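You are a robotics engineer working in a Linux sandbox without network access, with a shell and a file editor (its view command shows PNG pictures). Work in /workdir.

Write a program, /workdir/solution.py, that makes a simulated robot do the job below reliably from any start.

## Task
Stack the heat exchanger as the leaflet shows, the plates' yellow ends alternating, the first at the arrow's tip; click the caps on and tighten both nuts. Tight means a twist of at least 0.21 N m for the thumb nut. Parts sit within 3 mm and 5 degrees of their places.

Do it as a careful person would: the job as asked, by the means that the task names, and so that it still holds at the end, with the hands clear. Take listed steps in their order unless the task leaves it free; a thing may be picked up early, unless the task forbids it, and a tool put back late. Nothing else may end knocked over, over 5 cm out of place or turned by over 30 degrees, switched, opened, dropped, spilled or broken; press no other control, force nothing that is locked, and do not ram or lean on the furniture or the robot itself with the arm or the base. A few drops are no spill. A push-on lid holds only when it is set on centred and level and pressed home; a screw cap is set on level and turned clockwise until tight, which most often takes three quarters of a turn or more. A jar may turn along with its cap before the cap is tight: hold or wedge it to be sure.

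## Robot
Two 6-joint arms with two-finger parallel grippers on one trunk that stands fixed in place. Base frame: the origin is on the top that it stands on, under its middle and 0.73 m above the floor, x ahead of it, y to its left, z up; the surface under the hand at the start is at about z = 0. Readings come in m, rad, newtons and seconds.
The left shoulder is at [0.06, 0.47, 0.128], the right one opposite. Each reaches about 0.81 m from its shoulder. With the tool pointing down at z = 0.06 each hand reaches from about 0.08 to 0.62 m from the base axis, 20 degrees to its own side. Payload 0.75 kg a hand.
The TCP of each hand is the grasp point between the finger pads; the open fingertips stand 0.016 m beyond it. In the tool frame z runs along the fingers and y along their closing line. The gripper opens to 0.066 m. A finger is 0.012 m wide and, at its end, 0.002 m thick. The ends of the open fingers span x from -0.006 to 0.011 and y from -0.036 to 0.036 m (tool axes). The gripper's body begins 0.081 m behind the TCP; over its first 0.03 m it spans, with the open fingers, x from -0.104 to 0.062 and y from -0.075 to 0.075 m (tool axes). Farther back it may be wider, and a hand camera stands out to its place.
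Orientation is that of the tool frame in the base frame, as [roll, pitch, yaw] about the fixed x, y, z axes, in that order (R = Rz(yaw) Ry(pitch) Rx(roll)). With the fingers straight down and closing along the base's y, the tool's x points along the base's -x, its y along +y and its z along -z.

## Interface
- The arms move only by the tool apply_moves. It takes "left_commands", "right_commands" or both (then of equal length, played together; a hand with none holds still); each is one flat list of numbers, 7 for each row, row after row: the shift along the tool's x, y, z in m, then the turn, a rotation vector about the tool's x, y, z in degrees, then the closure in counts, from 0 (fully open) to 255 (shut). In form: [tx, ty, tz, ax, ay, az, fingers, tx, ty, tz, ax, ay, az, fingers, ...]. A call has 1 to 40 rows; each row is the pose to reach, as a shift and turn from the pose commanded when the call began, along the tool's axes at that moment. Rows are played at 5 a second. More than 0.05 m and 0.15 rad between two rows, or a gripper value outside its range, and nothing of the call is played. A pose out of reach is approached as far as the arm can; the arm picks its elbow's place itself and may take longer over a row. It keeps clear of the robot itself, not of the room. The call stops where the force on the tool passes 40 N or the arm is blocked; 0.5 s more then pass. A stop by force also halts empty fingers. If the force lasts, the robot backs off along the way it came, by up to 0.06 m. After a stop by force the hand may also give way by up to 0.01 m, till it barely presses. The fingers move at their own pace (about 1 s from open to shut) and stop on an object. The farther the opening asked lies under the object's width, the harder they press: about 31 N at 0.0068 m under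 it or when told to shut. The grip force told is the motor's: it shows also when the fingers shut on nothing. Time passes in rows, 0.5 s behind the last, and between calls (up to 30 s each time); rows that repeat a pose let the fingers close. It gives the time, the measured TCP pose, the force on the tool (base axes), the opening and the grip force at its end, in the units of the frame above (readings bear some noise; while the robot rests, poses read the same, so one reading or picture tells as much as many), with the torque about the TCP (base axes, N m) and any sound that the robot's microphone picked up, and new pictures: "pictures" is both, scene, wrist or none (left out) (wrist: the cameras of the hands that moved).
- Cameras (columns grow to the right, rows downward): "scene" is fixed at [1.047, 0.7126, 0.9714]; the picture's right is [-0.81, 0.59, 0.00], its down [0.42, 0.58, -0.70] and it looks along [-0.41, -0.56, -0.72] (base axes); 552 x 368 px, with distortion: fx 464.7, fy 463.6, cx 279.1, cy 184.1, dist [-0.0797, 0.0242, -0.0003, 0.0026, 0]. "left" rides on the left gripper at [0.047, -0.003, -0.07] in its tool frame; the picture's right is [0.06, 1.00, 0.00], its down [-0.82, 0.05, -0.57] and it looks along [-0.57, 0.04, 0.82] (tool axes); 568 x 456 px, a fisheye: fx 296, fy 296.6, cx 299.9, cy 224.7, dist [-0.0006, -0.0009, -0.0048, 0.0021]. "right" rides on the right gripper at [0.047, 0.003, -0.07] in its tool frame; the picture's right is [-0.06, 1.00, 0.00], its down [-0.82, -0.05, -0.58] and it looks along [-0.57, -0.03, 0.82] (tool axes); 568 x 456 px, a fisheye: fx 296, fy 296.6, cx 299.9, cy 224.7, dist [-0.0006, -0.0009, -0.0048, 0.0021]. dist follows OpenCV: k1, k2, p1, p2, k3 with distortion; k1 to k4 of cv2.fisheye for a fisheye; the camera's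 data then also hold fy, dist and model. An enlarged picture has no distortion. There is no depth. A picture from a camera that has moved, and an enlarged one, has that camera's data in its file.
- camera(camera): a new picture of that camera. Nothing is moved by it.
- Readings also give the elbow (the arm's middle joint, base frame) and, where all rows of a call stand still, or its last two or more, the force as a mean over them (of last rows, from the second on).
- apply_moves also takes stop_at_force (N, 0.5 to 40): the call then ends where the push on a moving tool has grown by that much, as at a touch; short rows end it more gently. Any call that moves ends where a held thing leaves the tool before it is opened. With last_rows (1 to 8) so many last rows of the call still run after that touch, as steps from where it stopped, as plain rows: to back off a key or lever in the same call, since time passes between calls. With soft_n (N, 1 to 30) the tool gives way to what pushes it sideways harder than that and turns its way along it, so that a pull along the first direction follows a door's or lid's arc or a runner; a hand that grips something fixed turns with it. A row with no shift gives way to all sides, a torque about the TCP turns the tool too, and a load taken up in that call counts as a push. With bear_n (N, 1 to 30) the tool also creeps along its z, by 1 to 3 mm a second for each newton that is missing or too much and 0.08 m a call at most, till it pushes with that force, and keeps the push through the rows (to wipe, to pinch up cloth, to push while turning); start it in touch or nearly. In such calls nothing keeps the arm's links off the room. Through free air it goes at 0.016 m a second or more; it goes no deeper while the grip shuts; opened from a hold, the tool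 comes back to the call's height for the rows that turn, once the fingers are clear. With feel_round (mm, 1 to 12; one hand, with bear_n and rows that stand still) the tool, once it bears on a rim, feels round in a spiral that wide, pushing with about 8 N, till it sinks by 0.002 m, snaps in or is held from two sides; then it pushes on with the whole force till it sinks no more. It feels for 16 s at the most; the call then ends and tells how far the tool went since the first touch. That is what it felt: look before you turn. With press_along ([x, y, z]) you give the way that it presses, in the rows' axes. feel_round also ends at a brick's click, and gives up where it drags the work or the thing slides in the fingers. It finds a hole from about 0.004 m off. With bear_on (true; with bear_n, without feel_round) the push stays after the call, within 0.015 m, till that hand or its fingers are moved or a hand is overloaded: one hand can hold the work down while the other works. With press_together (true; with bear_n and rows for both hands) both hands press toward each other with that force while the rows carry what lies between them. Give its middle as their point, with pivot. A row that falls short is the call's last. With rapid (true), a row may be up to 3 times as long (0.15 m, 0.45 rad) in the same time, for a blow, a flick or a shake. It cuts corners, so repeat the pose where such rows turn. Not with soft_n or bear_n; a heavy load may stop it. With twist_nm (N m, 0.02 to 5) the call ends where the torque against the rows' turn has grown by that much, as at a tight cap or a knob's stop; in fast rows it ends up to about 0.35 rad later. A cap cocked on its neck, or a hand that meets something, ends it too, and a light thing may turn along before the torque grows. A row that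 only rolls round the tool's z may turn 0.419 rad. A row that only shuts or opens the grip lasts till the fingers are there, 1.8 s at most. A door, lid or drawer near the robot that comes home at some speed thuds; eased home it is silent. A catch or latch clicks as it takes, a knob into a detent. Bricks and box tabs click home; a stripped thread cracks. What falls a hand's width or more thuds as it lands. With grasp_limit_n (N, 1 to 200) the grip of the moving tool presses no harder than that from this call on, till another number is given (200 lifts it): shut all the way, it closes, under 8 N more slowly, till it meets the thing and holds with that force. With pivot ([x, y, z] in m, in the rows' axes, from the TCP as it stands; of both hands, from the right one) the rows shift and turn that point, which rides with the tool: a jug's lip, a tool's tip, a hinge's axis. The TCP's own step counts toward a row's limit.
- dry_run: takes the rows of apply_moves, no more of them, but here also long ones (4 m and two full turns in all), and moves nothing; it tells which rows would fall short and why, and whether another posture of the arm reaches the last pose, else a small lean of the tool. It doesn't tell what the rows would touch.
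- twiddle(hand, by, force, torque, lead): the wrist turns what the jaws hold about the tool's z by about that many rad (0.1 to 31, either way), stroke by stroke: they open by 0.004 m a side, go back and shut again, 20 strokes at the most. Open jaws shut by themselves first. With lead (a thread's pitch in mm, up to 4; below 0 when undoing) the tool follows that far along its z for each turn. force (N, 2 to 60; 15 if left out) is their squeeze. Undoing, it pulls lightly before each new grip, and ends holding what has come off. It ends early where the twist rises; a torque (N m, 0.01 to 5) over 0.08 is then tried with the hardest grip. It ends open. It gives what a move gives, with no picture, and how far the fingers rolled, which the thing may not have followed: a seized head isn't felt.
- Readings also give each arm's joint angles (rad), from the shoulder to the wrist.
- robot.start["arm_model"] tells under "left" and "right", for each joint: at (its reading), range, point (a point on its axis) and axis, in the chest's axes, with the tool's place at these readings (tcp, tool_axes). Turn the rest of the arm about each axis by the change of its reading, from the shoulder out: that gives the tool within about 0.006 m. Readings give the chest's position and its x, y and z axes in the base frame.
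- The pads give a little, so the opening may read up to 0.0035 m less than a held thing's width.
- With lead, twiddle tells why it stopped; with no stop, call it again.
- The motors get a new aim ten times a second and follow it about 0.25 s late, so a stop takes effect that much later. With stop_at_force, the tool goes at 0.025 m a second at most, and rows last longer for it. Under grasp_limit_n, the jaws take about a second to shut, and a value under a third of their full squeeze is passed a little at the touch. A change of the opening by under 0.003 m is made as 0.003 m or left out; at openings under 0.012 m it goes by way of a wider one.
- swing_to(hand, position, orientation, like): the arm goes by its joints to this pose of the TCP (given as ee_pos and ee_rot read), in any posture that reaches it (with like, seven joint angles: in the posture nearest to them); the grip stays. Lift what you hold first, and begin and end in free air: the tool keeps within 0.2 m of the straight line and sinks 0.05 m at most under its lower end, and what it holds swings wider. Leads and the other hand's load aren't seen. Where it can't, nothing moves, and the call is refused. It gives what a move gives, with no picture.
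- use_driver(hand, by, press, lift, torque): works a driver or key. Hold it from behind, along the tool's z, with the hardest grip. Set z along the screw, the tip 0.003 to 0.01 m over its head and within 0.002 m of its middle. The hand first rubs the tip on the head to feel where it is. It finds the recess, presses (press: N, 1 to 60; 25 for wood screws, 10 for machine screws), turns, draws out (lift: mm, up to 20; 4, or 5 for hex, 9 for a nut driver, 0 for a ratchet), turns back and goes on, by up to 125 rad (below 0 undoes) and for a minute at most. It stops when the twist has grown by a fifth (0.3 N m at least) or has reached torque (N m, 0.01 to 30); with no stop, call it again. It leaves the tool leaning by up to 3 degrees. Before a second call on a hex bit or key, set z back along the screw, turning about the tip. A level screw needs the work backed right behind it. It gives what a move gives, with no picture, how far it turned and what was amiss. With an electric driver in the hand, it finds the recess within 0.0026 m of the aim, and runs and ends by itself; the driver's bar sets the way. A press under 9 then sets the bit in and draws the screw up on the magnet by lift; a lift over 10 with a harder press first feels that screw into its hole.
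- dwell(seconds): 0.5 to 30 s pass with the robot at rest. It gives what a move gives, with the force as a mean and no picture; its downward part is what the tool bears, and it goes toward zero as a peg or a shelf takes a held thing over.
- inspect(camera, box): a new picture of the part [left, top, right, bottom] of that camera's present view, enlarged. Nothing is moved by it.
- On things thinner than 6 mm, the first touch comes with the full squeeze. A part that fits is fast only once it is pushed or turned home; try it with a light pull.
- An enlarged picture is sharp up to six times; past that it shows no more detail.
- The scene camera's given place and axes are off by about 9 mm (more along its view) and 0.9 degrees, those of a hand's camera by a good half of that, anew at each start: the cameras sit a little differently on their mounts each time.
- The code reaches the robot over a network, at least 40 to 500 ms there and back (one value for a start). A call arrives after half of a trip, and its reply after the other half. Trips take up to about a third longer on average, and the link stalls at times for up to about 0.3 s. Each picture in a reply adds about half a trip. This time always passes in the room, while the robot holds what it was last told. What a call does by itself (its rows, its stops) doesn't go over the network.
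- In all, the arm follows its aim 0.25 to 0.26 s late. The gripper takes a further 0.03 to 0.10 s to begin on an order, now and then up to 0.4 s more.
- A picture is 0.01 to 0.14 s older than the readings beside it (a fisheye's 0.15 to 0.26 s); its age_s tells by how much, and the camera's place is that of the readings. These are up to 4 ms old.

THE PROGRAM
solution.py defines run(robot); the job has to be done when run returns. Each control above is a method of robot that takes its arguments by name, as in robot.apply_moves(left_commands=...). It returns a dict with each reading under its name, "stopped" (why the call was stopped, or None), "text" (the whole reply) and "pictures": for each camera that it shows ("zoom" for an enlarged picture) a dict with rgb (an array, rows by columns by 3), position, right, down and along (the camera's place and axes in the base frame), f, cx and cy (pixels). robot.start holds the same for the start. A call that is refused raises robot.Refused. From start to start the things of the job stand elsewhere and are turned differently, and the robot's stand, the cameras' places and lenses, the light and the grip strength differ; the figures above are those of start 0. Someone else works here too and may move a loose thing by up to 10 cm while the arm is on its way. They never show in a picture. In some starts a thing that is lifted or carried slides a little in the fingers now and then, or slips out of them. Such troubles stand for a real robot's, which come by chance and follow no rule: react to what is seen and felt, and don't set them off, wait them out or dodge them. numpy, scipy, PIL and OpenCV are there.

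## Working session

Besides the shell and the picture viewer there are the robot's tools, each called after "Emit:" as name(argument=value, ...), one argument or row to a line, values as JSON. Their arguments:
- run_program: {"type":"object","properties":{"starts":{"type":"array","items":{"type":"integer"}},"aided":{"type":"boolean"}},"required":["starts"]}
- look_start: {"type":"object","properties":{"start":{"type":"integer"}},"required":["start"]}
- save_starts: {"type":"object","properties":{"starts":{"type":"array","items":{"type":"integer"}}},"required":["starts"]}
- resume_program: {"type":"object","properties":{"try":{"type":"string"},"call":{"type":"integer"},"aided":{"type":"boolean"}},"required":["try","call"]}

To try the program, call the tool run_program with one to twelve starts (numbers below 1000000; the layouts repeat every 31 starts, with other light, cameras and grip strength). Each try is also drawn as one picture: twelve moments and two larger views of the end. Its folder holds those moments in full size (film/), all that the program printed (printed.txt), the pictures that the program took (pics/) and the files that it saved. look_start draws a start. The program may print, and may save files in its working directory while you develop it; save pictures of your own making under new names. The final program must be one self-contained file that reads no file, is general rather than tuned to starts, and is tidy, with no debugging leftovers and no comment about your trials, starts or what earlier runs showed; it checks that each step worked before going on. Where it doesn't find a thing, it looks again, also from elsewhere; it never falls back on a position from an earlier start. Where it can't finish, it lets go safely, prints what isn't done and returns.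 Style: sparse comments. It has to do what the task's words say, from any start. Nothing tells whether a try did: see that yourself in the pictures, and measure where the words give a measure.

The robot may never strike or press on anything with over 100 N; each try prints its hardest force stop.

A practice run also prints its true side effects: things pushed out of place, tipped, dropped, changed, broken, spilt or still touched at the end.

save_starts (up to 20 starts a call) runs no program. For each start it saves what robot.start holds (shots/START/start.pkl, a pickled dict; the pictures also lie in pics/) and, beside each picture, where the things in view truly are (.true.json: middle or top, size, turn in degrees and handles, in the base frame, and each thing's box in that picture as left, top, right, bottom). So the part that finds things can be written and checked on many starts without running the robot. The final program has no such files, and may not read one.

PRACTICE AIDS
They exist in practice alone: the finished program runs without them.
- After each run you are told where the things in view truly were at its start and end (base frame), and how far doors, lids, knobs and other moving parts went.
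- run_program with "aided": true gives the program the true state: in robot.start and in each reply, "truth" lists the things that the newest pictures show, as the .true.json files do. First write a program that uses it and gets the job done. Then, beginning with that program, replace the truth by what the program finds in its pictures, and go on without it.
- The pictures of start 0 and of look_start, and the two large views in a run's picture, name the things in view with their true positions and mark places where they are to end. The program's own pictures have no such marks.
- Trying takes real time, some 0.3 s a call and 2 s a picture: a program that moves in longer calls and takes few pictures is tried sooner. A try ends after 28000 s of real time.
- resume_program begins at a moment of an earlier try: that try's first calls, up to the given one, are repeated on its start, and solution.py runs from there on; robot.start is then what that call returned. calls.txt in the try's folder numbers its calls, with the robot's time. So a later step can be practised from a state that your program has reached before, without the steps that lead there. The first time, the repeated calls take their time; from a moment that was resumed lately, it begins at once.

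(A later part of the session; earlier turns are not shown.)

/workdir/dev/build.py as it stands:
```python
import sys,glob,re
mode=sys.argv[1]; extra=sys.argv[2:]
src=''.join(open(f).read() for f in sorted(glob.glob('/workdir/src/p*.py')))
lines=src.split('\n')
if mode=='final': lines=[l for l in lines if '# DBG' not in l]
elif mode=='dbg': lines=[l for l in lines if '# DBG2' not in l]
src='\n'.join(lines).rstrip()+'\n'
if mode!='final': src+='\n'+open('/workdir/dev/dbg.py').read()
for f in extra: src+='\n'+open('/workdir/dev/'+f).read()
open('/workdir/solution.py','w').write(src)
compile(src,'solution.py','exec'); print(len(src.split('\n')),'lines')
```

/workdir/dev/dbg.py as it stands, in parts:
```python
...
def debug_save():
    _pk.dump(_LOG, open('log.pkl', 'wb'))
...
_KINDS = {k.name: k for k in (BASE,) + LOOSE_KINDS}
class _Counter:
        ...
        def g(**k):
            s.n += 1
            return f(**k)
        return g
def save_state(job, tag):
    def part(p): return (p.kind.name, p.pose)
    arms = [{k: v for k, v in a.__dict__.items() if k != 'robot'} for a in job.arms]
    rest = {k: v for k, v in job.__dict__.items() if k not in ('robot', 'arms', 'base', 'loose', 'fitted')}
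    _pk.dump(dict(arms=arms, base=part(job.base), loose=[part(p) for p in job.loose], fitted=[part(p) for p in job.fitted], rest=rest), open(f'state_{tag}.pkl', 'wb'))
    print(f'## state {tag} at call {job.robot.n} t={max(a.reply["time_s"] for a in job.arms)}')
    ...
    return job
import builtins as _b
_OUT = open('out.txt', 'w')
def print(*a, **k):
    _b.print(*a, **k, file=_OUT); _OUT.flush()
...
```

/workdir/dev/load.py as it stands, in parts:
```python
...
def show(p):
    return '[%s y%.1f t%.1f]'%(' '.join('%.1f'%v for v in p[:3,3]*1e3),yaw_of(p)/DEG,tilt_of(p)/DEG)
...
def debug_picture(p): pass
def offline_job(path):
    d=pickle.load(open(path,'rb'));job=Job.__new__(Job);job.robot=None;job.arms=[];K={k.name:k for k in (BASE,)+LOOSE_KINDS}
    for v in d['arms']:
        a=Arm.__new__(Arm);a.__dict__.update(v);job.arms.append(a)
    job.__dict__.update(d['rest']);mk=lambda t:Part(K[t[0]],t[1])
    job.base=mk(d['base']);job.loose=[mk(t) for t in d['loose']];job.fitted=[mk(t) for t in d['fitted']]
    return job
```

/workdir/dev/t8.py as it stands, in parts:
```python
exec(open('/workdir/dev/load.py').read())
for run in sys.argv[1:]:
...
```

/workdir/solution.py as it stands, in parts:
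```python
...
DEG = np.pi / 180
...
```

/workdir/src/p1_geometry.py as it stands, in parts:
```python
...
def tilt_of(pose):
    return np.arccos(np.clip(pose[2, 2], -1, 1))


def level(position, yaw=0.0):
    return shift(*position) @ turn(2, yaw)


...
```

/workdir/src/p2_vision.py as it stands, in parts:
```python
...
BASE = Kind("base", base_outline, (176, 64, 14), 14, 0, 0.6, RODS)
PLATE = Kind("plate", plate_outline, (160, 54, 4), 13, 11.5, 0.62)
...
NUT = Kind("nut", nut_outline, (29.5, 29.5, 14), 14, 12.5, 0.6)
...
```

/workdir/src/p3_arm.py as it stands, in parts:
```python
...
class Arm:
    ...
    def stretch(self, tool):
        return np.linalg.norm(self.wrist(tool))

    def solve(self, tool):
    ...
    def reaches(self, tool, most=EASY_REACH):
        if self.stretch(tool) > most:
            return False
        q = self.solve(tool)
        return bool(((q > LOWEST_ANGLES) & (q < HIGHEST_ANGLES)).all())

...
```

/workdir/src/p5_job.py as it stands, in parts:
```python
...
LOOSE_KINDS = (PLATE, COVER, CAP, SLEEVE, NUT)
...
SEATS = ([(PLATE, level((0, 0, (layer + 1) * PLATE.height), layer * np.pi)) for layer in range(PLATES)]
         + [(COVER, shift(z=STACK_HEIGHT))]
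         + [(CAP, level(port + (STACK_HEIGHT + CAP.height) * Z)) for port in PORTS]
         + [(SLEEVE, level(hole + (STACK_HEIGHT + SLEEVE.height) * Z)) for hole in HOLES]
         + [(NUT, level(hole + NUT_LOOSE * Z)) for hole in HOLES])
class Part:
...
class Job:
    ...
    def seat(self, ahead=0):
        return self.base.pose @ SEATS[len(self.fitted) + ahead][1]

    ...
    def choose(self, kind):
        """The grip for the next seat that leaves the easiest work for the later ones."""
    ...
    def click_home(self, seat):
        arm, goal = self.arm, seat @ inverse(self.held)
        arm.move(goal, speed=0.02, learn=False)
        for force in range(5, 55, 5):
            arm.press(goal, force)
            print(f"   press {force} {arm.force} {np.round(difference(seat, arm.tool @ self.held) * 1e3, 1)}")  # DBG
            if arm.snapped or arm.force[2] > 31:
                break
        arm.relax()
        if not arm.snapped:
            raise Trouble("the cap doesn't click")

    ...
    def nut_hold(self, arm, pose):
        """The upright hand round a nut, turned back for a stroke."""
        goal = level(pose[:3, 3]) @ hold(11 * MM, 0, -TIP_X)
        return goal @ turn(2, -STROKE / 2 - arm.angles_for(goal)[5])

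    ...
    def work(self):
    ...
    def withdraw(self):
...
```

```bash
cd /workdir && cat >> dev/dbg.py <<'E'
def debug_state(job, tag):
    save_state(job, f'{job.robot.n}_{tag}')
def debug_trouble(job, trouble):
    line = f'TROUBLE call {job.robot.n} t={job.arm.reply["time_s"]:.0f} pic {len(_LOG)} step {len(job.fitted)} {job.arm.side} at {show(job.arm.tool)}: {str(trouble)[:110]}'
    print(line); _b.print(line)
def _plain(d):
    return d
def save_state(job, tag):
    import copy, io
    class P(_pk.Pickler):
        def persistent_id(s, o):
            if o is job.robot: return ('robot',)
            if isinstance(o, Kind): return ('kind', o.name)
            if isinstance(o, type) and o.__name__ in ('Job', 'Arm', 'Part', 'Grip'): return ('class', o.__name__)
        def reducer_override(s, o):
            if type(o).__name__ in ('Job', 'Arm', 'Part', 'Grip'): return (object.__new__, (type(o),), o.__dict__)
            return NotImplemented
    with open(f'state_{tag}.pkl', 'wb') as f: P(f).dump(job)
    print(f'## state {tag} t={max(a.reply["time_s"] for a in job.arms)}')
def load_state(robot, path):
    class U(_pk.Unpickler):
        def persistent_load(s, k):
            return robot if k[0] == 'robot' else _KINDS[k[1]] if k[0] == 'kind' else globals()[k[1]]
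    return U(open(path, 'rb')).load()
def debug_run(job):
    import traceback
    t0 = _time.time()
    try:
        try: job.work()
        finally: job.withdraw()
    except Exception: print(traceback.format_exc()); _b.print(traceback.format_exc()[-400:])
    _b.print(f'fitted {len(job.fitted)} tight {[p.tight for p in job.fitted[16:]]} t={job.arm.reply["time_s"]:.0f} real {_time.time() - t0:.0f} cpu {_time.process_time():.0f}')
    debug_save()
def run(robot):
    debug_run(Job(_Counter(robot)))
E
python3 - <<'E'
s=open('/workdir/dev/dbg.py').read()
a=s.index("def save_state(job, tag):");b=s.index("import builtins as _b")
s=s[:a]+s[b:]
s=s.replace("def _plain(d):\n    return d\n","")
open('/workdir/dev/dbg.py','w').write(s)
s=open('/workdir/dev/load.py').read()
s=s.replace("def offline_job(path):","def old_job(path):")
s+='''
def offline_job(path):
    K={k.name:k for k in (BASE,)+LOOSE_KINDS}
    class U(pickle.Unpickler):
        def persistent_load(s,k): return None if k[0]=='robot' else K[k[1]] if k[0]=='kind' else globals()[k[1]]
    return U(open(path,'rb')).load()
'''
open('/workdir/dev/load.py','w').write(s)
E
cat > /tmp/a.py <<'E'
exec(open('/workdir/dev/load.py').read())
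import os; os.chdir('/tmp')
_p=print
exec(open('/workdir/dev/dbg.py').read()); print=_p
job=old_job('/workdir/runs/019_start6/state_survey.pkl');job.robot=type('R',(),{})();job.arm=job.arms[0];job.grip=None;job.held=None
job.loose.append(Part(NUT,level((.615,-.329,.026))))
save_state(job,'x');j=load_state(None,'/tmp/state_x.pkl');_p(j.loose[0].kind is PLATE,j.arm is j.arms[0],len(j.loose))
for k in range(18):
    t=time.time();kind=SEATS[k][0];g=job.choose(kind)
    _p(k,kind.name,g.arm.side,round(g.cost),show(g.source),round(180-tilt_of(g.hold)/DEG),show(g.seat),round(time.time()-t,1))
    job.loose.remove(g.part);job.fitted.append(Part(kind,job.seat()))
for n in job.fitted[-2:]:
    for a in job.arms: h=job.nut_hold(a,n.pose);_p(a.side,a.stretch(h),a.reaches(h),a.solve(h))
E
python3 /tmp/a.py; grep -n "press" runs/022_start6/out.txt | head -30
```

```text
## state x t=156.8
True True 18
0 plate left 33 [418.7 438.1 24.1 y179.6 t0.0] 8 [416.4 28.5 29.2 y-90.4 t0.0] 2.5
1 plate left 33 [417.7 271.8 24.1 y-0.3 t0.0] 8 [416.4 28.5 33.2 y89.6 t0.0] 2.2
2 plate right 71 [581.7 -72.2 23.4 y-90.4 t0.0] 32 [416.4 28.5 37.2 y-90.4 t0.0] 1.7
3 plate right 41 [413.8 -298.1 24.1 y179.6 t0.0] 20 [416.4 28.5 41.2 y89.6 t0.0] 1.5
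4 plate right 41 [413.2 -381.2 24.7 y-0.5 t0.0] 20 [416.4 28.5 45.2 y-90.4 t0.0] 1.2
5 plate right 49 [415.2 -131.6 24.3 y-0.3 t0.0] 20 [416.4 28.5 49.2 y89.6 t0.0] 0.9
6 plate left 32 [418.1 354.8 24.5 y179.7 t0.0] 8 [416.4 28.5 53.2 y-90.4 t0.0] 0.6
7 plate right 50 [414.4 -215.0 24.4 y-0.4 t0.0] 24 [416.4 28.5 57.2 y89.6 t0.0] 0.3
8 plate left 33 [417.3 188.6 24.3 y179.7 t0.0] 8 [416.4 28.5 61.2 y-90.4 t0.0] 0.1
9 cover left 51 [582.5 127.4 29.8 y89.5 t0.0] 28 [416.4 28.5 71.2 y89.6 t0.0] 0.1
10 cap left 42 [614.6 323.1 28.8 y90.0 t0.0] 24 [430.2 -8.6 89.2 y74.6 t0.0] 2.5
11 cap left 25 [553.9 323.4 28.8 y-15.0 t0.0] 12 [402.2 -8.4 89.2 y164.6 t0.0] 1.7
12 cap left 9 [553.7 268.1 28.7 y-15.0 t0.0] 0 [430.7 65.4 89.2 y-30.4 t0.0] 0.9
13 cap left 14 [614.9 378.6 28.9 y-15.0 t0.0] 0 [402.7 65.6 89.2 y29.6 t0.0] 0.4
14 sleeve right 16 [555.1 -268.0 36.8 y-15.0 t0.0] 8 [416.0 -41.5 97.2 y179.6 t0.0] 0.8
15 sleeve right 49 [555.2 -212.6 37.0 y120.0 t0.0] 36 [416.9 98.5 97.2 y-135.4 t0.0] 0.3
16 nut right 15 [554.7 -328.4 25.1 y15.0 t0.0] 8 [416.0 -41.5 119.2 y-75.4 t0.0] 0.8
17 nut right 43 [615.0 -329.0 26.0 y-90.0 t0.0] 40 [416.9 98.5 119.2 y-150.4 t0.0] 0.4
left 0.6535641268993609 False [-0.96  1.07  0.2   0.    1.88 -2.37]
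right 0.5903875063665102 True [ 0.88  0.81  0.65 -0.    1.68 -2.39]
left 0.5514573076812297 True [-0.81  0.59  1.05  0.    1.5  -2.37]
right 0.6990784813239077 False [ 1.01  1.09  0.2  -0.    1.86 -2.39]
6:   press 5 [ 1.82 -1.14  9.45] [ 0.4  0.6 -0.9  3.5 -1.1  0.6]
7:   press 10 [ 0.53  0.07 13.25] [ 0.3  0.8 -1.1  7.   1.   0.9]
8:   press 15 [ 1.77 -0.24 16.87] [ 0.4  0.9 -1.3  8.9  0.1  0.1]
10:   press 20 [ 4.38 -3.56 20.72] [ 0.9  0.7 -2.5  9.8 -1.8  2.6]
21:   press 5 [ 2.37 -3.23  9.71] [ 0.1  0.8 -0.2 -3.3 -2.5  2.8]
22:   press 10 [ 3.92 -5.99 16.95] [ 0.7  0.4 -0.8 -3.3  0.5  2.6]
23:   press 15 [ 2.88 -3.65 18.76] [ 1.   0.2 -1.1 -1.4 -0.5  0.1]
25:   press 20 [ 3.91 -4.76 18.9 ] [ 0.8 -0.  -1.9 -2.4 -0.6 -0.7]
36:   press 5 [0.13 1.07 9.88] [ 0.8  0.6  0.1  0.5 -3.7  0.7]
38:   press 10 [ 1.99 -1.24 12.88] [ 1.   0.6 -0.8 -0.5 -3.7  2.7]
49:   press 5 [-0.16 -0.32  6.57] [ 1.  -0.5 -0.2 -0.8 -1.4 -0.8]
50:   press 10 [ 0.91 -1.3  11.26] [ 0.8 -0.4 -0.7 -0.8 -1.4 -0.8]
52:   press 15 [ 0.35  0.09 16.45] [ 0.8 -0.4 -1.5 -0.8 -1.5 -0.9]
```

```bash
cd /workdir && sed -i 's/if arm.snapped or arm.force\[2\] > 31:/if arm.snapped or arm.force[2] > 33:/' src/p5_job.py && python3 dev/build.py dbg
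```

```text
1484 lines
```

Emit:
run_program(
  starts=[100,101,102,103,104,105,106,107,108,109,110,111],
)

```text
start 100: the program ran to its end; ended at 1283 s after 653 calls; force stops 0; side effects: none; picture: runs/028_start100/film.png
truly, at the start (base frame, m): chevron plate middle [0.415, -0.13, 0.023], turned 180.0 degrees; chevron plate middle [0.415, -0.213, 0.023], turned 180.0 degrees; chevron plate middle [0.415, -0.296, 0.023], turned 0.0 degrees; chevron plate middle [0.415, -0.379, 0.023], turned 180.0 degrees; chevron plate middle [0.415, 0.19, 0.023], turned 0.0 degrees; chevron plate middle [0.415, 0.273, 0.023], turned 180.0 degrees; chevron plate middle [0.415, 0.356, 0.023], turned 0.0 degrees; chevron plate middle [0.415, 0.439, 0.023], turned 0.0 degrees; chevron plate middle [0.58, -0.07, 0.023], turned 90.0 degrees; cover plate middle [0.58, 0.13, 0.033], turned 90.0 degrees; spacer sleeve middle [0.555, -0.21, 0.025], turned 90.0 degrees; spacer sleeve middle [0.555, -0.265, 0.025], turned 90.0 degrees; thumb nut middle [0.555, -0.325, 0.019], turned 90.0 degrees; thumb nut middle [0.617, -0.325, 0.019], turned 90.0 degrees; port cap middle [0.55, 0.27, 0.021], turned 90.0 degrees; port cap middle [0.55, 0.325, 0.021], turned 90.0 degrees
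truly, at the end (base frame, m): chevron plate middle [0.414, 0.03, 0.059], turned 89.0 degrees; chevron plate middle [0.415, 0.029, 0.051], turned 89.0 degrees; chevron plate middle [0.414, 0.03, 0.047], turned -90.0 degrees; chevron plate middle [0.416, 0.03, 0.043], turned 90.0 degrees; chevron plate middle [0.416, 0.029, 0.055], turned -90.0 degrees; chevron plate middle [0.415, 0.029, 0.032], turned -90.0 degrees; chevron plate middle [0.414, 0.029, 0.028], turned 90.0 degrees; chevron plate middle [0.416, 0.03, 0.04], turned -90.0 degrees; chevron plate middle [0.415, 0.03, 0.036], turned 90.0 degrees; cover plate middle [0.415, 0.029, 0.073], turned 90.0 degrees; spacer sleeve middle [0.415, 0.099, 0.085], turned 19.0 degrees; spacer sleeve middle [0.414, -0.041, 0.084], turned -164.0 degrees; thumb nut middle [0.415, -0.04, 0.104], turned -128.0 degrees; thumb nut middle [0.415, 0.1, 0.111], turned -178.0 degrees; port cap middle [0.429, 0.066, 0.081], turned 75.0 degrees; port cap middle [0.401, -0.008, 0.08], turned -89.0 degrees
TROUBLE call 465 t=952 pic 141 step 18 right at [422.5 -33.8 135.1 y5.6 t179.7]: the nut isn't seen on its rod
TROUBLE call 469 t=959 pic 142 step 18 right at [420.4 -31.8 130.1 y6.0 t179.0]: the nut isn't seen on its rod
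TROUBLE call 473 t=966 pic 143 step 18 right at [422.1 -32.1 126.2 y5.8 t178.9]: the nut isn't seen on its rod
TROUBLE call 641 t=1249 pic 145 step 18 right at [422.6 -32.3 136.3 y-178.7 t179.8]: the nut isn't seen on its rod
TROUBLE call 646 t=1263 pic 146 step 18 right at [421.4 -31.7 130.8 y6.0 t179.2]: the nut isn't seen on its rod
TROUBLE call 650 t=1270 pic 147 step 18 right at [421.9 -30.4 132.3 y5.9 t179.7]: the nut isn't seen on its rod
fitted 18 tight [False, False] t=1283 real 3023 cpu 111

start 101: the program ran to its end; ended at 1387 s after 710 calls; force stops 0; side effects: none; picture: runs/028_start101/film.png
truly, at the start (base frame, m): chevron plate middle [0.415, -0.13, 0.023], turned 180.0 degrees; chevron plate middle [0.415, -0.213, 0.023], turned 180.0 degrees; chevron plate middle [0.415, -0.296, 0.023], turned 0.0 degrees; chevron plate middle [0.415, -0.379, 0.023], turned 180.0 degrees; chevron plate middle [0.415, 0.19, 0.023], turned 0.0 degrees; chevron plate middle [0.415, 0.273, 0.023], turned 180.0 degrees; chevron plate middle [0.415, 0.356, 0.023], turned 0.0 degrees; chevron plate middle [0.415, 0.439, 0.023], turned 0.0 degrees; chevron plate middle [0.58, -0.07, 0.023], turned 90.0 degrees; cover plate middle [0.58, 0.13, 0.033], turned 90.0 degrees; spacer sleeve middle [0.555, -0.21, 0.025], turned 90.0 degrees; spacer sleeve middle [0.555, -0.265, 0.025], turned 90.0 degrees; thumb nut middle [0.555, -0.325, 0.019], turned 90.0 degrees; thumb nut middle [0.617, -0.325, 0.019], turned 90.0 degrees; port cap middle [0.55, 0.27, 0.021], turned 90.0 degrees; port cap middle [0.55, 0.325, 0.021], turned 90.0 degrees
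truly, at the end (base frame, m): chevron plate middle [0.415, 0.03, 0.047], turned -90.0 degrees; chevron plate middle [0.415, 0.03, 0.059], turned 90.0 degrees; chevron plate middle [0.414, 0.031, 0.039], turned -90.0 degrees; chevron plate middle [0.414, 0.031, 0.043], turned 90.0 degrees; chevron plate middle [0.415, 0.031, 0.055], turned -90.0 degrees; chevron plate middle [0.415, 0.03, 0.032], turned -90.0 degrees; chevron plate middle [0.415, 0.031, 0.051], turned 90.0 degrees; chevron plate middle [0.414, 0.03, 0.028], turned 90.0 degrees; chevron plate middle [0.414, 0.03, 0.036], turned 90.0 degrees; cover plate middle [0.414, 0.031, 0.073], turned 90.0 degrees; spacer sleeve middle [0.415, 0.1, 0.084], turned 31.0 degrees; spacer sleeve middle [0.415, -0.04, 0.084], turned 44.0 degrees; thumb nut middle [0.415, -0.04, 0.104], turned -105.0 degrees; thumb nut middle [0.415, 0.1, 0.104], turned 128.0 degrees; port cap middle [0.4, 0.068, 0.08], turned 135.0 degrees; port cap middle [0.4, -0.006, 0.08], turned -89.0 degrees
TROUBLE call 225 t=503 pic 75 step 7 right at [416.4 -94.6 146.2 y-149.4 t168.0]: the right arm was stopped in row 33 (right hand): the held thing left the tool; the commanded pose is now the 
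TROUBLE call 597 t=1177 pic 147 step 18 right at [417.3 -37.5 140.9 y95.1 t179.0]: the nut isn't tight
fitted 18 tight [True, True] t=1387 real 3542 cpu 117

start 102: the program ran to its end; ended at 1203 s after 660 calls; force stops 0; side effects: none; picture: runs/028_start102/film.png
truly, at the start (base frame, m): chevron plate middle [0.415, -0.13, 0.023], turned 180.0 degrees; chevron plate middle [0.415, -0.213, 0.023], turned 180.0 degrees; chevron plate middle [0.415, -0.296, 0.023], turned 0.0 degrees; chevron plate middle [0.415, -0.379, 0.023], turned 180.0 degrees; chevron plate middle [0.415, 0.19, 0.023], turned 0.0 degrees; chevron plate middle [0.415, 0.273, 0.023], turned 180.0 degrees; chevron plate middle [0.415, 0.356, 0.023], turned 0.0 degrees; chevron plate middle [0.415, 0.439, 0.023], turned 0.0 degrees; chevron plate middle [0.58, -0.07, 0.023], turned 90.0 degrees; cover plate middle [0.58, 0.13, 0.033], turned 90.0 degrees; spacer sleeve middle [0.555, -0.21, 0.025], turned 90.0 degrees; spacer sleeve middle [0.555, -0.265, 0.025], turned 90.0 degrees; thumb nut middle [0.555, -0.325, 0.019], turned 90.0 degrees; thumb nut middle [0.617, -0.325, 0.019], turned 90.0 degrees; port cap middle [0.55, 0.27, 0.021], turned 90.0 degrees; port cap middle [0.55, 0.325, 0.021], turned 90.0 degrees
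truly, at the end (base frame, m): chevron plate middle [0.415, 0.029, 0.055], turned -90.0 degrees; chevron plate middle [0.416, 0.03, 0.039], turned -90.0 degrees; chevron plate middle [0.415, 0.03, 0.047], turned -90.0 degrees; chevron plate middle [0.414, 0.03, 0.043], turned 90.0 degrees; chevron plate middle [0.414, 0.03, 0.059], turned 90.0 degrees; chevron plate middle [0.415, 0.03, 0.032], turned -90.0 degrees; chevron plate middle [0.414, 0.03, 0.051], turned 90.0 degrees; chevron plate middle [0.416, 0.03, 0.028], turned 90.0 degrees; chevron plate middle [0.416, 0.029, 0.035], turned 90.0 degrees; cover plate middle [0.415, 0.03, 0.073], turned 90.0 degrees; spacer sleeve middle [0.414, 0.099, 0.084], turned 19.0 degrees; spacer sleeve middle [0.415, -0.041, 0.084], turned -165.0 degrees; thumb nut middle [0.415, -0.04, 0.104], turned 52.0 degrees; thumb nut middle [0.415, 0.1, 0.104], turned 123.0 degrees; port cap middle [0.4, 0.067, 0.08], turned 136.0 degrees; port cap middle [0.401, -0.007, 0.08], turned -89.0 degrees
TROUBLE call 258 t=526 pic 82 step 8 left at [424.9 184.9 135.3 y-172.8 t172.6]: the left arm was stopped in row 9 (left hand): the held thing left the tool; the commanded pose is now the mea
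fitted 18 tight [True, True] t=1203 real 3110 cpu 116

start 103: the program ran to its end; ended at 973 s after 547 calls; force stops 3, the hardest at 42 N; side effects: none; picture: runs/028_start103/film.png
truly, at the start (base frame, m): chevron plate middle [0.415, -0.13, 0.023], turned 180.0 degrees; chevron plate middle [0.415, -0.213, 0.023], turned 180.0 degrees; chevron plate middle [0.415, -0.296, 0.023], turned 0.0 degrees; chevron plate middle [0.415, -0.379, 0.023], turned 180.0 degrees; chevron plate middle [0.415, 0.19, 0.023], turned 0.0 degrees; chevron plate middle [0.415, 0.273, 0.023], turned 180.0 degrees; chevron plate middle [0.415, 0.356, 0.023], turned 0.0 degrees; chevron plate middle [0.415, 0.439, 0.023], turned 0.0 degrees; chevron plate middle [0.58, -0.07, 0.023], turned 90.0 degrees; cover plate middle [0.58, 0.13, 0.033], turned 90.0 degrees; spacer sleeve middle [0.555, -0.21, 0.025], turned 90.0 degrees; spacer sleeve middle [0.555, -0.265, 0.025], turned 90.0 degrees; thumb nut middle [0.555, -0.325, 0.019], turned 90.0 degrees; thumb nut middle [0.617, -0.325, 0.019], turned 90.0 degrees; port cap middle [0.55, 0.27, 0.021], turned 90.0 degrees; port cap middle [0.55, 0.325, 0.021], turned 90.0 degrees
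truly, at the end (base frame, m): chevron plate middle [0.414, 0.03, 0.048], turned -90.0 degrees; chevron plate middle [0.414, 0.03, 0.056], turned -90.0 degrees; chevron plate middle [0.415, 0.031, 0.04], turned -90.0 degrees; chevron plate middle [0.414, 0.031, 0.044], turned 90.0 degrees; chevron plate middle [0.414, 0.031, 0.06], turned 90.0 degrees; chevron plate middle [0.415, 0.03, 0.032], turned -90.0 degrees; chevron plate middle [0.414, 0.031, 0.052], turned 90.0 degrees; chevron plate middle [0.414, 0.031, 0.028], turned 90.0 degrees; chevron plate middle [0.414, 0.031, 0.036], turned 90.0 degrees; cover plate middle [0.414, 0.031, 0.074], turned 90.0 degrees; spacer sleeve middle [0.555, -0.21, 0.025], turned 90.0 degrees; spacer sleeve middle [0.555, -0.265, 0.025], turned 90.0 degrees; thumb nut middle [0.555, -0.325, 0.019], turned 90.0 degrees; thumb nut middle [0.617, -0.325, 0.019], turned 90.0 degrees; port cap middle [0.55, 0.27, 0.021], turned 90.0 degrees; port cap middle [0.4, -0.006, 0.081], turned -90.0 degrees
TROUBLE call 359 t=683 pic 107 step 12 left at [430.5 61.4 88.8 y149.7 t179.7]: the left arm was stopped in row 3 (left hand): the force on the tool passed its limit at 42 N (the readings ar
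TROUBLE call 393 t=735 pic 114 step 12 left at [429.9 61.7 88.8 y149.8 t179.8]: the left arm was stopped in row 3 (left hand): the force on the tool passed its limit at 40 N (the readings ar
TROUBLE call 429 t=788 pic 121 step 12 left at [429.6 61.8 88.6 y150.0 t179.8]: the left arm was stopped in row 3 (left hand): the force on the tool passed its limit at 41 N (the readings ar
TROUBLE call 464 t=842 pic 128 step 12 left at [429.7 62.5 88.7 y150.1 t179.7]: the cap doesn't click
TROUBLE call 502 t=898 pic 135 step 12 left at [429.1 62.9 89.3 y149.6 t179.8]: the cap doesn't click
TROUBLE call 538 t=952 pic 142 step 12 left at [428.7 63.1 88.8 y150.0 t179.7]: the cap doesn't click
fitted 12 tight [] t=972 real 2168 cpu 116

start 104: the program ran to its end; ended at 1291 s after 701 calls; force stops 0; side effects: none; picture: runs/028_start104/film.png
truly, at the start (base frame, m): chevron plate middle [0.415, -0.13, 0.023], turned 180.0 degrees; chevron plate middle [0.415, -0.213, 0.023], turned 180.0 degrees; chevron plate middle [0.415, -0.296, 0.023], turned 0.0 degrees; chevron plate middle [0.415, -0.379, 0.023], turned 180.0 degrees; chevron plate middle [0.415, 0.19, 0.023], turned 0.0 degrees; chevron plate middle [0.415, 0.273, 0.023], turned 180.0 degrees; chevron plate middle [0.415, 0.356, 0.023], turned 0.0 degrees; chevron plate middle [0.415, 0.439, 0.023], turned 0.0 degrees; chevron plate middle [0.58, -0.07, 0.023], turned 90.0 degrees; cover plate middle [0.58, 0.13, 0.033], turned 90.0 degrees; spacer sleeve middle [0.555, -0.21, 0.025], turned 90.0 degrees; spacer sleeve middle [0.555, -0.265, 0.025], turned 90.0 degrees; thumb nut middle [0.555, -0.325, 0.019], turned 90.0 degrees; thumb nut middle [0.617, -0.325, 0.019], turned 90.0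 degrees; port cap middle [0.55, 0.27, 0.021], turned 90.0 degrees; port cap middle [0.55, 0.325, 0.021], turned 90.0 degrees
truly, at the end (base frame, m): chevron plate middle [0.416, 0.028, 0.047], turned -90.0 degrees; chevron plate middle [0.417, 0.028, 0.055], turned -90.0 degrees; chevron plate middle [0.416, 0.028, 0.039], turned -90.0 degrees; chevron plate middle [0.416, 0.028, 0.043], turned 90.0 degrees; chevron plate middle [0.416, 0.029, 0.059], turned 90.0 degrees; chevron plate middle [0.416, 0.028, 0.032], turned -90.0 degrees; chevron plate middle [0.416, 0.028, 0.051], turned 90.0 degrees; chevron plate middle [0.415, 0.028, 0.028], turned 90.0 degrees; chevron plate middle [0.416, 0.029, 0.035], turned 90.0 degrees; cover plate middle [0.416, 0.029, 0.073], turned 90.0 degrees; spacer sleeve middle [0.417, 0.098, 0.084], turned -167.0 degrees; spacer sleeve middle [0.417, -0.042, 0.084], turned -2.0 degrees; thumb nut middle [0.416, -0.042, 0.104], turned -59.0 degrees; thumb nut middle [0.416, 0.098, 0.104], turned -30.0 degrees; port cap middle [0.402, 0.066, 0.08], turned 149.0 degrees; port cap middle [0.43, 0.066, 0.08], turned 74.0 degrees
TROUBLE call 638 t=1177 pic 140 step 18 left at [423.5 107.0 124.8 y107.4 t178.4]: the left arm was stopped in row 6 (left hand): the held thing left the tool; the commanded pose is now the mea
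TROUBLE call 651 t=1202 pic 141 step 18 left at [426.2 108.9 124.6 y120.6 t177.8]: the left arm was stopped in row 5 (left hand): the held thing left the tool; the commanded pose is now the mea
TROUBLE call 663 t=1224 pic 142 step 18 left at [414.0 90.0 121.2 y-168.1 t179.0]: the nut slid out of the fingers
TROUBLE call 673 t=1242 pic 143 step 18 left at [412.0 88.9 117.9 y-176.2 t178.5]: the left arm was stopped in row 6 (left hand): the held thing left the tool; the commanded pose is now the mea
TROUBLE call 685 t=1262 pic 144 step 18 left at [415.3 91.2 124.2 y-179.1 t179.4]: the left arm was stopped in row 6 (left hand): the held thing left the tool; the commanded pose is now the mea
fitted 18 tight [True, True] t=1291 real 3322 cpu 107

start 105: the program ran to its end; ended at 1314 s after 723 calls; force stops 0; side effects: none; picture: runs/028_start105/film.png
truly, at the start (base frame, m): chevron plate middle [0.415, -0.13, 0.023], turned 180.0 degrees; chevron plate middle [0.415, -0.213, 0.023], turned 180.0 degrees; chevron plate middle [0.415, -0.296, 0.023], turned 0.0 degrees; chevron plate middle [0.415, -0.379, 0.023], turned 180.0 degrees; chevron plate middle [0.415, 0.19, 0.023], turned 0.0 degrees; chevron plate middle [0.415, 0.273, 0.023], turned 180.0 degrees; chevron plate middle [0.415, 0.356, 0.023], turned 0.0 degrees; chevron plate middle [0.415, 0.439, 0.023], turned 0.0 degrees; chevron plate middle [0.58, -0.07, 0.023], turned 90.0 degrees; cover plate middle [0.58, 0.13, 0.033], turned 90.0 degrees; spacer sleeve middle [0.555, -0.21, 0.025], turned 90.0 degrees; spacer sleeve middle [0.555, -0.265, 0.025], turned 90.0 degrees; thumb nut middle [0.555, -0.325, 0.019], turned 90.0 degrees; thumb nut middle [0.617, -0.325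, 0.019], turned 90.0 degrees; port cap middle [0.55, 0.27, 0.021], turned 90.0 degrees; port cap middle [0.55, 0.325, 0.021], turned 90.0 degrees
truly, at the end (base frame, m): chevron plate middle [0.415, 0.029, 0.055], turned -90.0 degrees; chevron plate middle [0.414, 0.03, 0.039], turned -90.0 degrees; chevron plate middle [0.415, 0.03, 0.047], turned -90.0 degrees; chevron plate middle [0.416, 0.03, 0.043], turned 90.0 degrees; chevron plate middle [0.415, 0.031, 0.059], turned 90.0 degrees; chevron plate middle [0.416, 0.031, 0.032], turned -90.0 degrees; chevron plate middle [0.415, 0.031, 0.051], turned 90.0 degrees; chevron plate middle [0.414, 0.031, 0.028], turned 90.0 degrees; chevron plate middle [0.416, 0.03, 0.035], turned 90.0 degrees; cover plate middle [0.415, 0.031, 0.073], turned 90.0 degrees; spacer sleeve middle [0.415, -0.04, 0.084], turned -107.0 degrees; spacer sleeve middle [0.415, 0.1, 0.084], turned -180.0 degrees; thumb nut middle [0.415, -0.04, 0.104], turned -36.0 degrees; thumb nut middle [0.415, 0.1, 0.104], turned -148.0 degrees; port cap middle [0.401, 0.068, 0.08], turned 136.0 degrees; port cap middle [0.401, -0.006, 0.08], turned -89.0 degrees
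TROUBLE call 411 t=787 pic 116 step 14 right at [564.8 -255.9 78.7 y-90.1 t167.9]: the sleeve is no longer where it was
fitted 18 tight [True, True] t=1314 real 3458 cpu 114

start 106: the program ran to its end; ended at 1452 s after 691 calls; force stops 0; side effects: none; picture: runs/028_start106/film.png
truly, at the start (base frame, m): chevron plate middle [0.415, -0.13, 0.023], turned 180.0 degrees; chevron plate middle [0.415, -0.213, 0.023], turned 180.0 degrees; chevron plate middle [0.415, -0.296, 0.023], turned 0.0 degrees; chevron plate middle [0.415, -0.379, 0.023], turned 180.0 degrees; chevron plate middle [0.415, 0.19, 0.023], turned 0.0 degrees; chevron plate middle [0.415, 0.273, 0.023], turned 180.0 degrees; chevron plate middle [0.415, 0.356, 0.023], turned 0.0 degrees; chevron plate middle [0.415, 0.439, 0.023], turned 0.0 degrees; chevron plate middle [0.58, -0.07, 0.023], turned 90.0 degrees; cover plate middle [0.58, 0.13, 0.033], turned 90.0 degrees; spacer sleeve middle [0.555, -0.21, 0.025], turned 90.0 degrees; spacer sleeve middle [0.555, -0.265, 0.025], turned 90.0 degrees; thumb nut middle [0.555, -0.325, 0.019], turned 90.0 degrees; thumb nut middle [0.617, -0.325, 0.019], turned 90.0 degrees; port cap middle [0.55, 0.27, 0.021], turned 90.0 degrees; port cap middle [0.55, 0.325, 0.021], turned 90.0 degrees
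truly, at the end (base frame, m): chevron plate middle [0.415, 0.03, 0.047], turned -90.0 degrees; chevron plate middle [0.415, 0.03, 0.055], turned -90.0 degrees; chevron plate middle [0.416, 0.03, 0.039], turned -90.0 degrees; chevron plate middle [0.415, 0.03, 0.043], turned 90.0 degrees; chevron plate middle [0.416, 0.03, 0.059], turned 90.0 degrees; chevron plate middle [0.416, 0.03, 0.032], turned -90.0 degrees; chevron plate middle [0.416, 0.03, 0.051], turned 90.0 degrees; chevron plate middle [0.416, 0.029, 0.028], turned 90.0 degrees; chevron plate middle [0.416, 0.03, 0.035], turned 90.0 degrees; cover plate middle [0.415, 0.03, 0.073], turned 90.0 degrees; spacer sleeve middle [0.416, 0.1, 0.084], turned -166.0 degrees; spacer sleeve middle [0.415, -0.04, 0.084], turned 29.0 degrees; thumb nut middle [0.415, -0.04, 0.104], turned -163.0 degrees; thumb nut middle [0.416, 0.1, 0.104], turned 46.0 degrees; port cap middle [0.401, 0.067, 0.08], turned 135.0 degrees; port cap middle [0.401, -0.007, 0.08], turned -90.0 degrees
TROUBLE call 635 t=1330 pic 143 step 18 left at [420.7 101.3 143.2 y-5.2 t179.4]: the nut isn't tight
TROUBLE call 645 t=1358 pic 144 step 18 left at [410.7 99.5 118.8 y171.0 t179.3]: the left arm was stopped in row 7 (left hand): the held thing left the tool; the commanded pose is now the mea
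TROUBLE call 657 t=1381 pic 145 step 18 left at [403.3 94.8 117.9 y-173.9 t178.3]: the left arm was stopped in row 4 (left hand): the held thing left the tool; the commanded pose is now the mea
TROUBLE call 668 t=1402 pic 146 step 18 left at [409.5 97.1 115.2 y-157.6 t178.9]: the nut slid out of the fingers
TROUBLE call 678 t=1422 pic 147 step 18 left at [408.9 99.4 116.6 y-173.5 t178.8]: the left arm was stopped in row 6 (left hand): the held thing left the tool; the commanded pose is now the mea
TROUBLE call 688 t=1442 pic 148 step 18 left at [408.7 98.2 122.1 y-178.2 t179.2]: the left arm was stopped in row 6 (left hand): the held thing left the tool; the commanded pose is now the mea
fitted 18 tight [True, False] t=1451 real 3571 cpu 112

start 107: the program ran to its end; ended at 1214 s after 651 calls; force stops 0; side effects: none; picture: runs/028_start107/film.png
truly, at the start (base frame, m): chevron plate middle [0.415, -0.13, 0.023], turned 180.0 degrees; chevron plate middle [0.415, -0.213, 0.023], turned 180.0 degrees; chevron plate middle [0.415, -0.296, 0.023], turned 0.0 degrees; chevron plate middle [0.415, -0.379, 0.023], turned 180.0 degrees; chevron plate middle [0.415, 0.19, 0.023], turned 0.0 degrees; chevron plate middle [0.415, 0.273, 0.023], turned 180.0 degrees; chevron plate middle [0.415, 0.356, 0.023], turned 0.0 degrees; chevron plate middle [0.415, 0.439, 0.023], turned 0.0 degrees; chevron plate middle [0.58, -0.07, 0.023], turned 90.0 degrees; cover plate middle [0.58, 0.13, 0.033], turned 90.0 degrees; spacer sleeve middle [0.555, -0.21, 0.025], turned 90.0 degrees; spacer sleeve middle [0.555, -0.265, 0.025], turned 90.0 degrees; thumb nut middle [0.555, -0.325, 0.019], turned 90.0 degrees; thumb nut middle [0.617, -0.325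, 0.019], turned 90.0 degrees; port cap middle [0.55, 0.27, 0.021], turned 90.0 degrees; port cap middle [0.55, 0.325, 0.021], turned 90.0 degrees
truly, at the end (base frame, m): chevron plate middle [0.415, 0.03, 0.047], turned -90.0 degrees; chevron plate middle [0.414, 0.03, 0.055], turned -90.0 degrees; chevron plate middle [0.415, 0.031, 0.039], turned -90.0 degrees; chevron plate middle [0.414, 0.03, 0.043], turned 90.0 degrees; chevron plate middle [0.414, 0.03, 0.059], turned 90.0 degrees; chevron plate middle [0.414, 0.031, 0.032], turned -90.0 degrees; chevron plate middle [0.414, 0.031, 0.051], turned 90.0 degrees; chevron plate middle [0.415, 0.03, 0.028], turned 90.0 degrees; chevron plate middle [0.415, 0.031, 0.035], turned 90.0 degrees; cover plate middle [0.414, 0.03, 0.073], turned 90.0 degrees; spacer sleeve middle [0.415, 0.1, 0.084], turned -166.0 degrees; spacer sleeve middle [0.415, -0.039, 0.084], turned 17.0 degrees; thumb nut middle [0.415, -0.04, 0.104], turned -168.0 degrees; thumb nut middle [0.415, 0.1, 0.104], turned 14.0 degrees; port cap middle [0.4, 0.067, 0.08], turned 135.0 degrees; port cap middle [0.428, 0.067, 0.08], turned 75.0 degrees
fitted 18 tight [True, True] t=1214 real 3072 cpu 110

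start 108: the program ran to its end; ended at 1240 s after 646 calls; force stops 2, the hardest at 40 N; side effects: none; picture: runs/028_start108/film.png
truly, at the start (base frame, m): chevron plate middle [0.415, -0.13, 0.023], turned 180.0 degrees; chevron plate middle [0.415, -0.213, 0.023], turned 180.0 degrees; chevron plate middle [0.415, -0.296, 0.023], turned 0.0 degrees; chevron plate middle [0.415, -0.379, 0.023], turned 180.0 degrees; chevron plate middle [0.415, 0.19, 0.023], turned 0.0 degrees; chevron plate middle [0.415, 0.273, 0.023], turned 180.0 degrees; chevron plate middle [0.415, 0.356, 0.023], turned 0.0 degrees; chevron plate middle [0.415, 0.439, 0.023], turned 0.0 degrees; chevron plate middle [0.58, -0.07, 0.023], turned 90.0 degrees; cover plate middle [0.58, 0.13, 0.033], turned 90.0 degrees; spacer sleeve middle [0.555, -0.21, 0.025], turned 90.0 degrees; spacer sleeve middle [0.555, -0.265, 0.025], turned 90.0 degrees; thumb nut middle [0.555, -0.325, 0.019], turned 90.0 degrees; thumb nut middle [0.617, -0.325, 0.019], turned 90.0 degrees; port cap middle [0.55, 0.27, 0.021], turned 90.0 degrees; port cap middle [0.55, 0.325, 0.021], turned 90.0 degrees
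truly, at the end (base frame, m): chevron plate middle [0.414, 0.031, 0.06], turned 90.0 degrees; chevron plate middle [0.414, 0.031, 0.052], turned 90.0 degrees; chevron plate middle [0.414, 0.031, 0.048], turned -90.0 degrees; chevron plate middle [0.415, 0.031, 0.044], turned 90.0 degrees; chevron plate middle [0.414, 0.03, 0.056], turned -90.0 degrees; chevron plate middle [0.415, 0.031, 0.032], turned -90.0 degrees; chevron plate middle [0.414, 0.03, 0.028], turned 90.0 degrees; chevron plate middle [0.414, 0.03, 0.04], turned -90.0 degrees; chevron plate middle [0.414, 0.03, 0.036], turned 90.0 degrees; cover plate middle [0.414, 0.031, 0.074], turned 90.0 degrees; spacer sleeve middle [0.555, -0.21, 0.025], turned 90.0 degrees; spacer sleeve middle [0.555, -0.265, 0.025], turned 90.0 degrees; thumb nut middle [0.555, -0.325, 0.019], turned 90.0 degrees; thumb nut middle [0.617, -0.325, 0.019], turned 90.0 degrees; port cap middle [0.55, 0.266, 0.021], turned 89.0 degrees; port cap middle [0.4, -0.006, 0.081], turned -90.0 degrees
TROUBLE call 132 t=324 pic 47 step 3 left at [459.8 319.2 86.1 y149.0 t179.5]: the left arm was stopped in row 10 (left hand): the held thing left the tool; the commanded pose is now the me
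TROUBLE call 165 t=376 pic 52 step 3 left at [417.5 31.5 116.8 y91.0 t179.5]: the plate isn't seen in the fingers
TROUBLE call 178 t=404 pic 55 step 3 left at [449.7 357.7 70.0 y157.9 t179.7]: the plate is no longer where it was
TROUBLE call 339 t=678 pic 96 step 7 left at [412.3 25.9 143.9 y90.2 t178.3]: the plate doesn't go on
TROUBLE call 495 t=974 pic 134 step 12 left at [433.0 72.2 87.4 y151.2 t179.8]: the left arm was stopped in row 3 (left hand): the force on the tool passed its limit at 40 N (the readings ar
TROUBLE call 533 t=1038 pic 141 step 12 left at [432.5 72.8 87.4 y151.0 t179.8]: the left arm was stopped in row 3 (left hand): the force on the tool passed its limit at 40 N (the readings ar
TROUBLE call 565 t=1093 pic 148 step 12 left at [431.8 72.8 87.3 y151.2 t179.5]: the cap doesn't click
TROUBLE call 597 t=1148 pic 155 step 12 left at [432.7 72.5 88.0 y151.2 t179.7]: the cap doesn't click
TROUBLE call 631 t=1206 pic 162 step 12 left at [431.9 73.1 87.3 y151.1 t179.6]: the cap doesn't click
TROUBLE call 644 t=1232 pic 165 step 12 left at [611.5 390.4 74.0 y164.9 t179.4]: the cap is no longer where it was
fitted 12 tight [] t=1240 real 2669 cpu 134

start 109: the program ran to its end; ended at 1288 s after 703 calls; force stops 0; side effects: none; picture: runs/028_start109/film.png
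truly, at the start (base frame, m): chevron plate middle [0.415, -0.13, 0.023], turned 180.0 degrees; chevron plate middle [0.415, -0.213, 0.023], turned 180.0 degrees; chevron plate middle [0.415, -0.296, 0.023], turned 0.0 degrees; chevron plate middle [0.415, -0.379, 0.023], turned 180.0 degrees; chevron plate middle [0.415, 0.19, 0.023], turned 0.0 degrees; chevron plate middle [0.415, 0.273, 0.023], turned 180.0 degrees; chevron plate middle [0.415, 0.356, 0.023], turned 0.0 degrees; chevron plate middle [0.415, 0.439, 0.023], turned 0.0 degrees; chevron plate middle [0.58, -0.07, 0.023], turned 90.0 degrees; cover plate middle [0.58, 0.13, 0.033], turned 90.0 degrees; spacer sleeve middle [0.555, -0.21, 0.025], turned 90.0 degrees; spacer sleeve middle [0.555, -0.265, 0.025], turned 90.0 degrees; thumb nut middle [0.555, -0.325, 0.019], turned 90.0 degrees; thumb nut middle [0.617, -0.325, 0.019], turned 90.0 degrees; port cap middle [0.55, 0.27, 0.021], turned 90.0 degrees; port cap middle [0.55, 0.325, 0.021], turned 90.0 degrees
truly, at the end (base frame, m): chevron plate middle [0.414, 0.03, 0.047], turned -90.0 degrees; chevron plate middle [0.415, 0.03, 0.055], turned -90.0 degrees; chevron plate middle [0.414, 0.03, 0.039], turned -90.0 degrees; chevron plate middle [0.414, 0.031, 0.043], turned 90.0 degrees; chevron plate middle [0.414, 0.03, 0.059], turned 90.0 degrees; chevron plate middle [0.414, 0.031, 0.031], turned -90.0 degrees; chevron plate middle [0.414, 0.031, 0.051], turned 90.0 degrees; chevron plate middle [0.414, 0.031, 0.028], turned 90.0 degrees; chevron plate middle [0.415, 0.03, 0.035], turned 90.0 degrees; cover plate middle [0.414, 0.031, 0.073], turned 90.0 degrees; spacer sleeve middle [0.414, 0.101, 0.084], turned -165.0 degrees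; spacer sleeve middle [0.415, -0.04, 0.084], turned 29.0 degrees; thumb nut middle [0.414, -0.04, 0.104], turned 0.0 degrees; thumb nut middle [0.414, 0.1, 0.104], turned 29.0 degrees; port cap middle [0.428, 0.068, 0.08], turned 74.0 degrees; port cap middle [0.4, -0.006, 0.08], turned -106.0 degrees
TROUBLE call 332 t=661 pic 102 step 11 left at [395.8 -3.8 88.7 y-30.9 t168.4]: the cap doesn't click
fitted 18 tight [True, True] t=1288 real 3207 cpu 116

start 110: the program ran to its end; ended at 1228 s after 656 calls; force stops 0; side effects: none; picture: runs/028_start110/film.png
truly, at the start (base frame, m): chevron plate middle [0.415, -0.13, 0.023], turned 180.0 degrees; chevron plate middle [0.415, -0.213, 0.023], turned 180.0 degrees; chevron plate middle [0.415, -0.296, 0.023], turned 0.0 degrees; chevron plate middle [0.415, -0.379, 0.023], turned 180.0 degrees; chevron plate middle [0.415, 0.19, 0.023], turned 0.0 degrees; chevron plate middle [0.415, 0.273, 0.023], turned 180.0 degrees; chevron plate middle [0.415, 0.356, 0.023], turned 0.0 degrees; chevron plate middle [0.415, 0.439, 0.023], turned 0.0 degrees; chevron plate middle [0.58, -0.07, 0.023], turned 90.0 degrees; cover plate middle [0.58, 0.13, 0.033], turned 90.0 degrees; spacer sleeve middle [0.555, -0.21, 0.025], turned 90.0 degrees; spacer sleeve middle [0.555, -0.265, 0.025], turned 90.0 degrees; thumb nut middle [0.555, -0.325, 0.019], turned 90.0 degrees; thumb nut middle [0.617, -0.325, 0.019], turned 90.0 degrees; port cap middle [0.55, 0.27, 0.021], turned 90.0 degrees; port cap middle [0.55, 0.325, 0.021], turned 90.0 degrees
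truly, at the end (base frame, m): chevron plate middle [0.415, 0.03, 0.047], turned -90.0 degrees; chevron plate middle [0.415, 0.029, 0.055], turned -90.0 degrees; chevron plate middle [0.415, 0.03, 0.039], turned -90.0 degrees; chevron plate middle [0.414, 0.03, 0.043], turned 90.0 degrees; chevron plate middle [0.414, 0.03, 0.059], turned 90.0 degrees; chevron plate middle [0.414, 0.031, 0.032], turned -90.0 degrees; chevron plate middle [0.414, 0.03, 0.051], turned 90.0 degrees; chevron plate middle [0.415, 0.029, 0.028], turned 90.0 degrees; chevron plate middle [0.414, 0.03, 0.035], turned 90.0 degrees; cover plate middle [0.414, 0.031, 0.073], turned 90.0 degrees; spacer sleeve middle [0.415, 0.1, 0.084], turned -165.0 degrees; spacer sleeve middle [0.415, -0.04, 0.084], turned 2.0 degrees; thumb nut middle [0.414, -0.04, 0.104], turned 101.0 degrees; thumb nut middle [0.415, 0.1, 0.104], turned 95.0 degrees; port cap middle [0.428, 0.068, 0.08], turned 89.0 degrees; port cap middle [0.4, -0.006, 0.08], turned -76.0 degrees
fitted 18 tight [True, True] t=1228 real 2955 cpu 111

start 111: the program ran to its end; ended at 1372 s after 758 calls; force stops 0; side effects: none; picture: runs/028_start111/film.png
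truly, at the start (base frame, m): chevron plate middle [0.415, -0.13, 0.023], turned 180.0 degrees; chevron plate middle [0.415, -0.213, 0.023], turned 180.0 degrees; chevron plate middle [0.415, -0.296, 0.023], turned 0.0 degrees; chevron plate middle [0.415, -0.379, 0.023], turned 180.0 degrees; chevron plate middle [0.415, 0.19, 0.023], turned 0.0 degrees; chevron plate middle [0.415, 0.273, 0.023], turned 180.0 degrees; chevron plate middle [0.415, 0.356, 0.023], turned 0.0 degrees; chevron plate middle [0.415, 0.439, 0.023], turned 0.0 degrees; chevron plate middle [0.58, -0.07, 0.023], turned 90.0 degrees; cover plate middle [0.58, 0.13, 0.033], turned 90.0 degrees; spacer sleeve middle [0.555, -0.21, 0.025], turned 90.0 degrees; spacer sleeve middle [0.555, -0.265, 0.025], turned 90.0 degrees; thumb nut middle [0.555, -0.325, 0.019], turned 90.0 degrees; thumb nut middle [0.617, -0.325, 0.019], turned 90.0 degrees; port cap middle [0.55, 0.27, 0.021], turned 90.0 degrees; port cap middle [0.55, 0.325, 0.021], turned 90.0 degrees
truly, at the end (base frame, m): chevron plate middle [0.416, 0.03, 0.047], turned -90.0 degrees; chevron plate middle [0.415, 0.03, 0.055], turned -90.0 degrees; chevron plate middle [0.415, 0.03, 0.039], turned -91.0 degrees; chevron plate middle [0.415, 0.03, 0.043], turned 90.0 degrees; chevron plate middle [0.415, 0.03, 0.059], turned 90.0 degrees; chevron plate middle [0.415, 0.031, 0.032], turned -90.0 degrees; chevron plate middle [0.415, 0.031, 0.051], turned 90.0 degrees; chevron plate middle [0.415, 0.031, 0.028], turned 90.0 degrees; chevron plate middle [0.416, 0.03, 0.035], turned 90.0 degrees; cover plate middle [0.415, 0.031, 0.073], turned 90.0 degrees; spacer sleeve middle [0.416, 0.101, 0.084], turned -165.0 degrees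; spacer sleeve middle [0.415, -0.04, 0.084], turned 30.0 degrees; thumb nut middle [0.415, -0.039, 0.104], turned 142.0 degrees; thumb nut middle [0.415, 0.101, 0.104], turned -35.0 degrees; port cap middle [0.401, 0.069, 0.08], turned 135.0 degrees; port cap middle [0.401, -0.005, 0.08], turned -90.0 degrees
TROUBLE call 137 t=295 pic 50 step 2 right at [418.3 6.0 54.6 y90.7 t137.9]: the plate sticks on its way down
TROUBLE call 198 t=402 pic 68 step 4 right at [437.8 -378.7 49.3 y-179.6 t160.7]: the right arm was stopped in row 4 (right hand): the held thing left the tool; the commanded pose is now the m
TROUBLE call 209 t=422 pic 70 step 4 right at [434.8 -379.7 74.9 y-179.8 t160.4]: the plate is no longer where it was
fitted 18 tight [True, True] t=1372 real 3280 cpu 122
```

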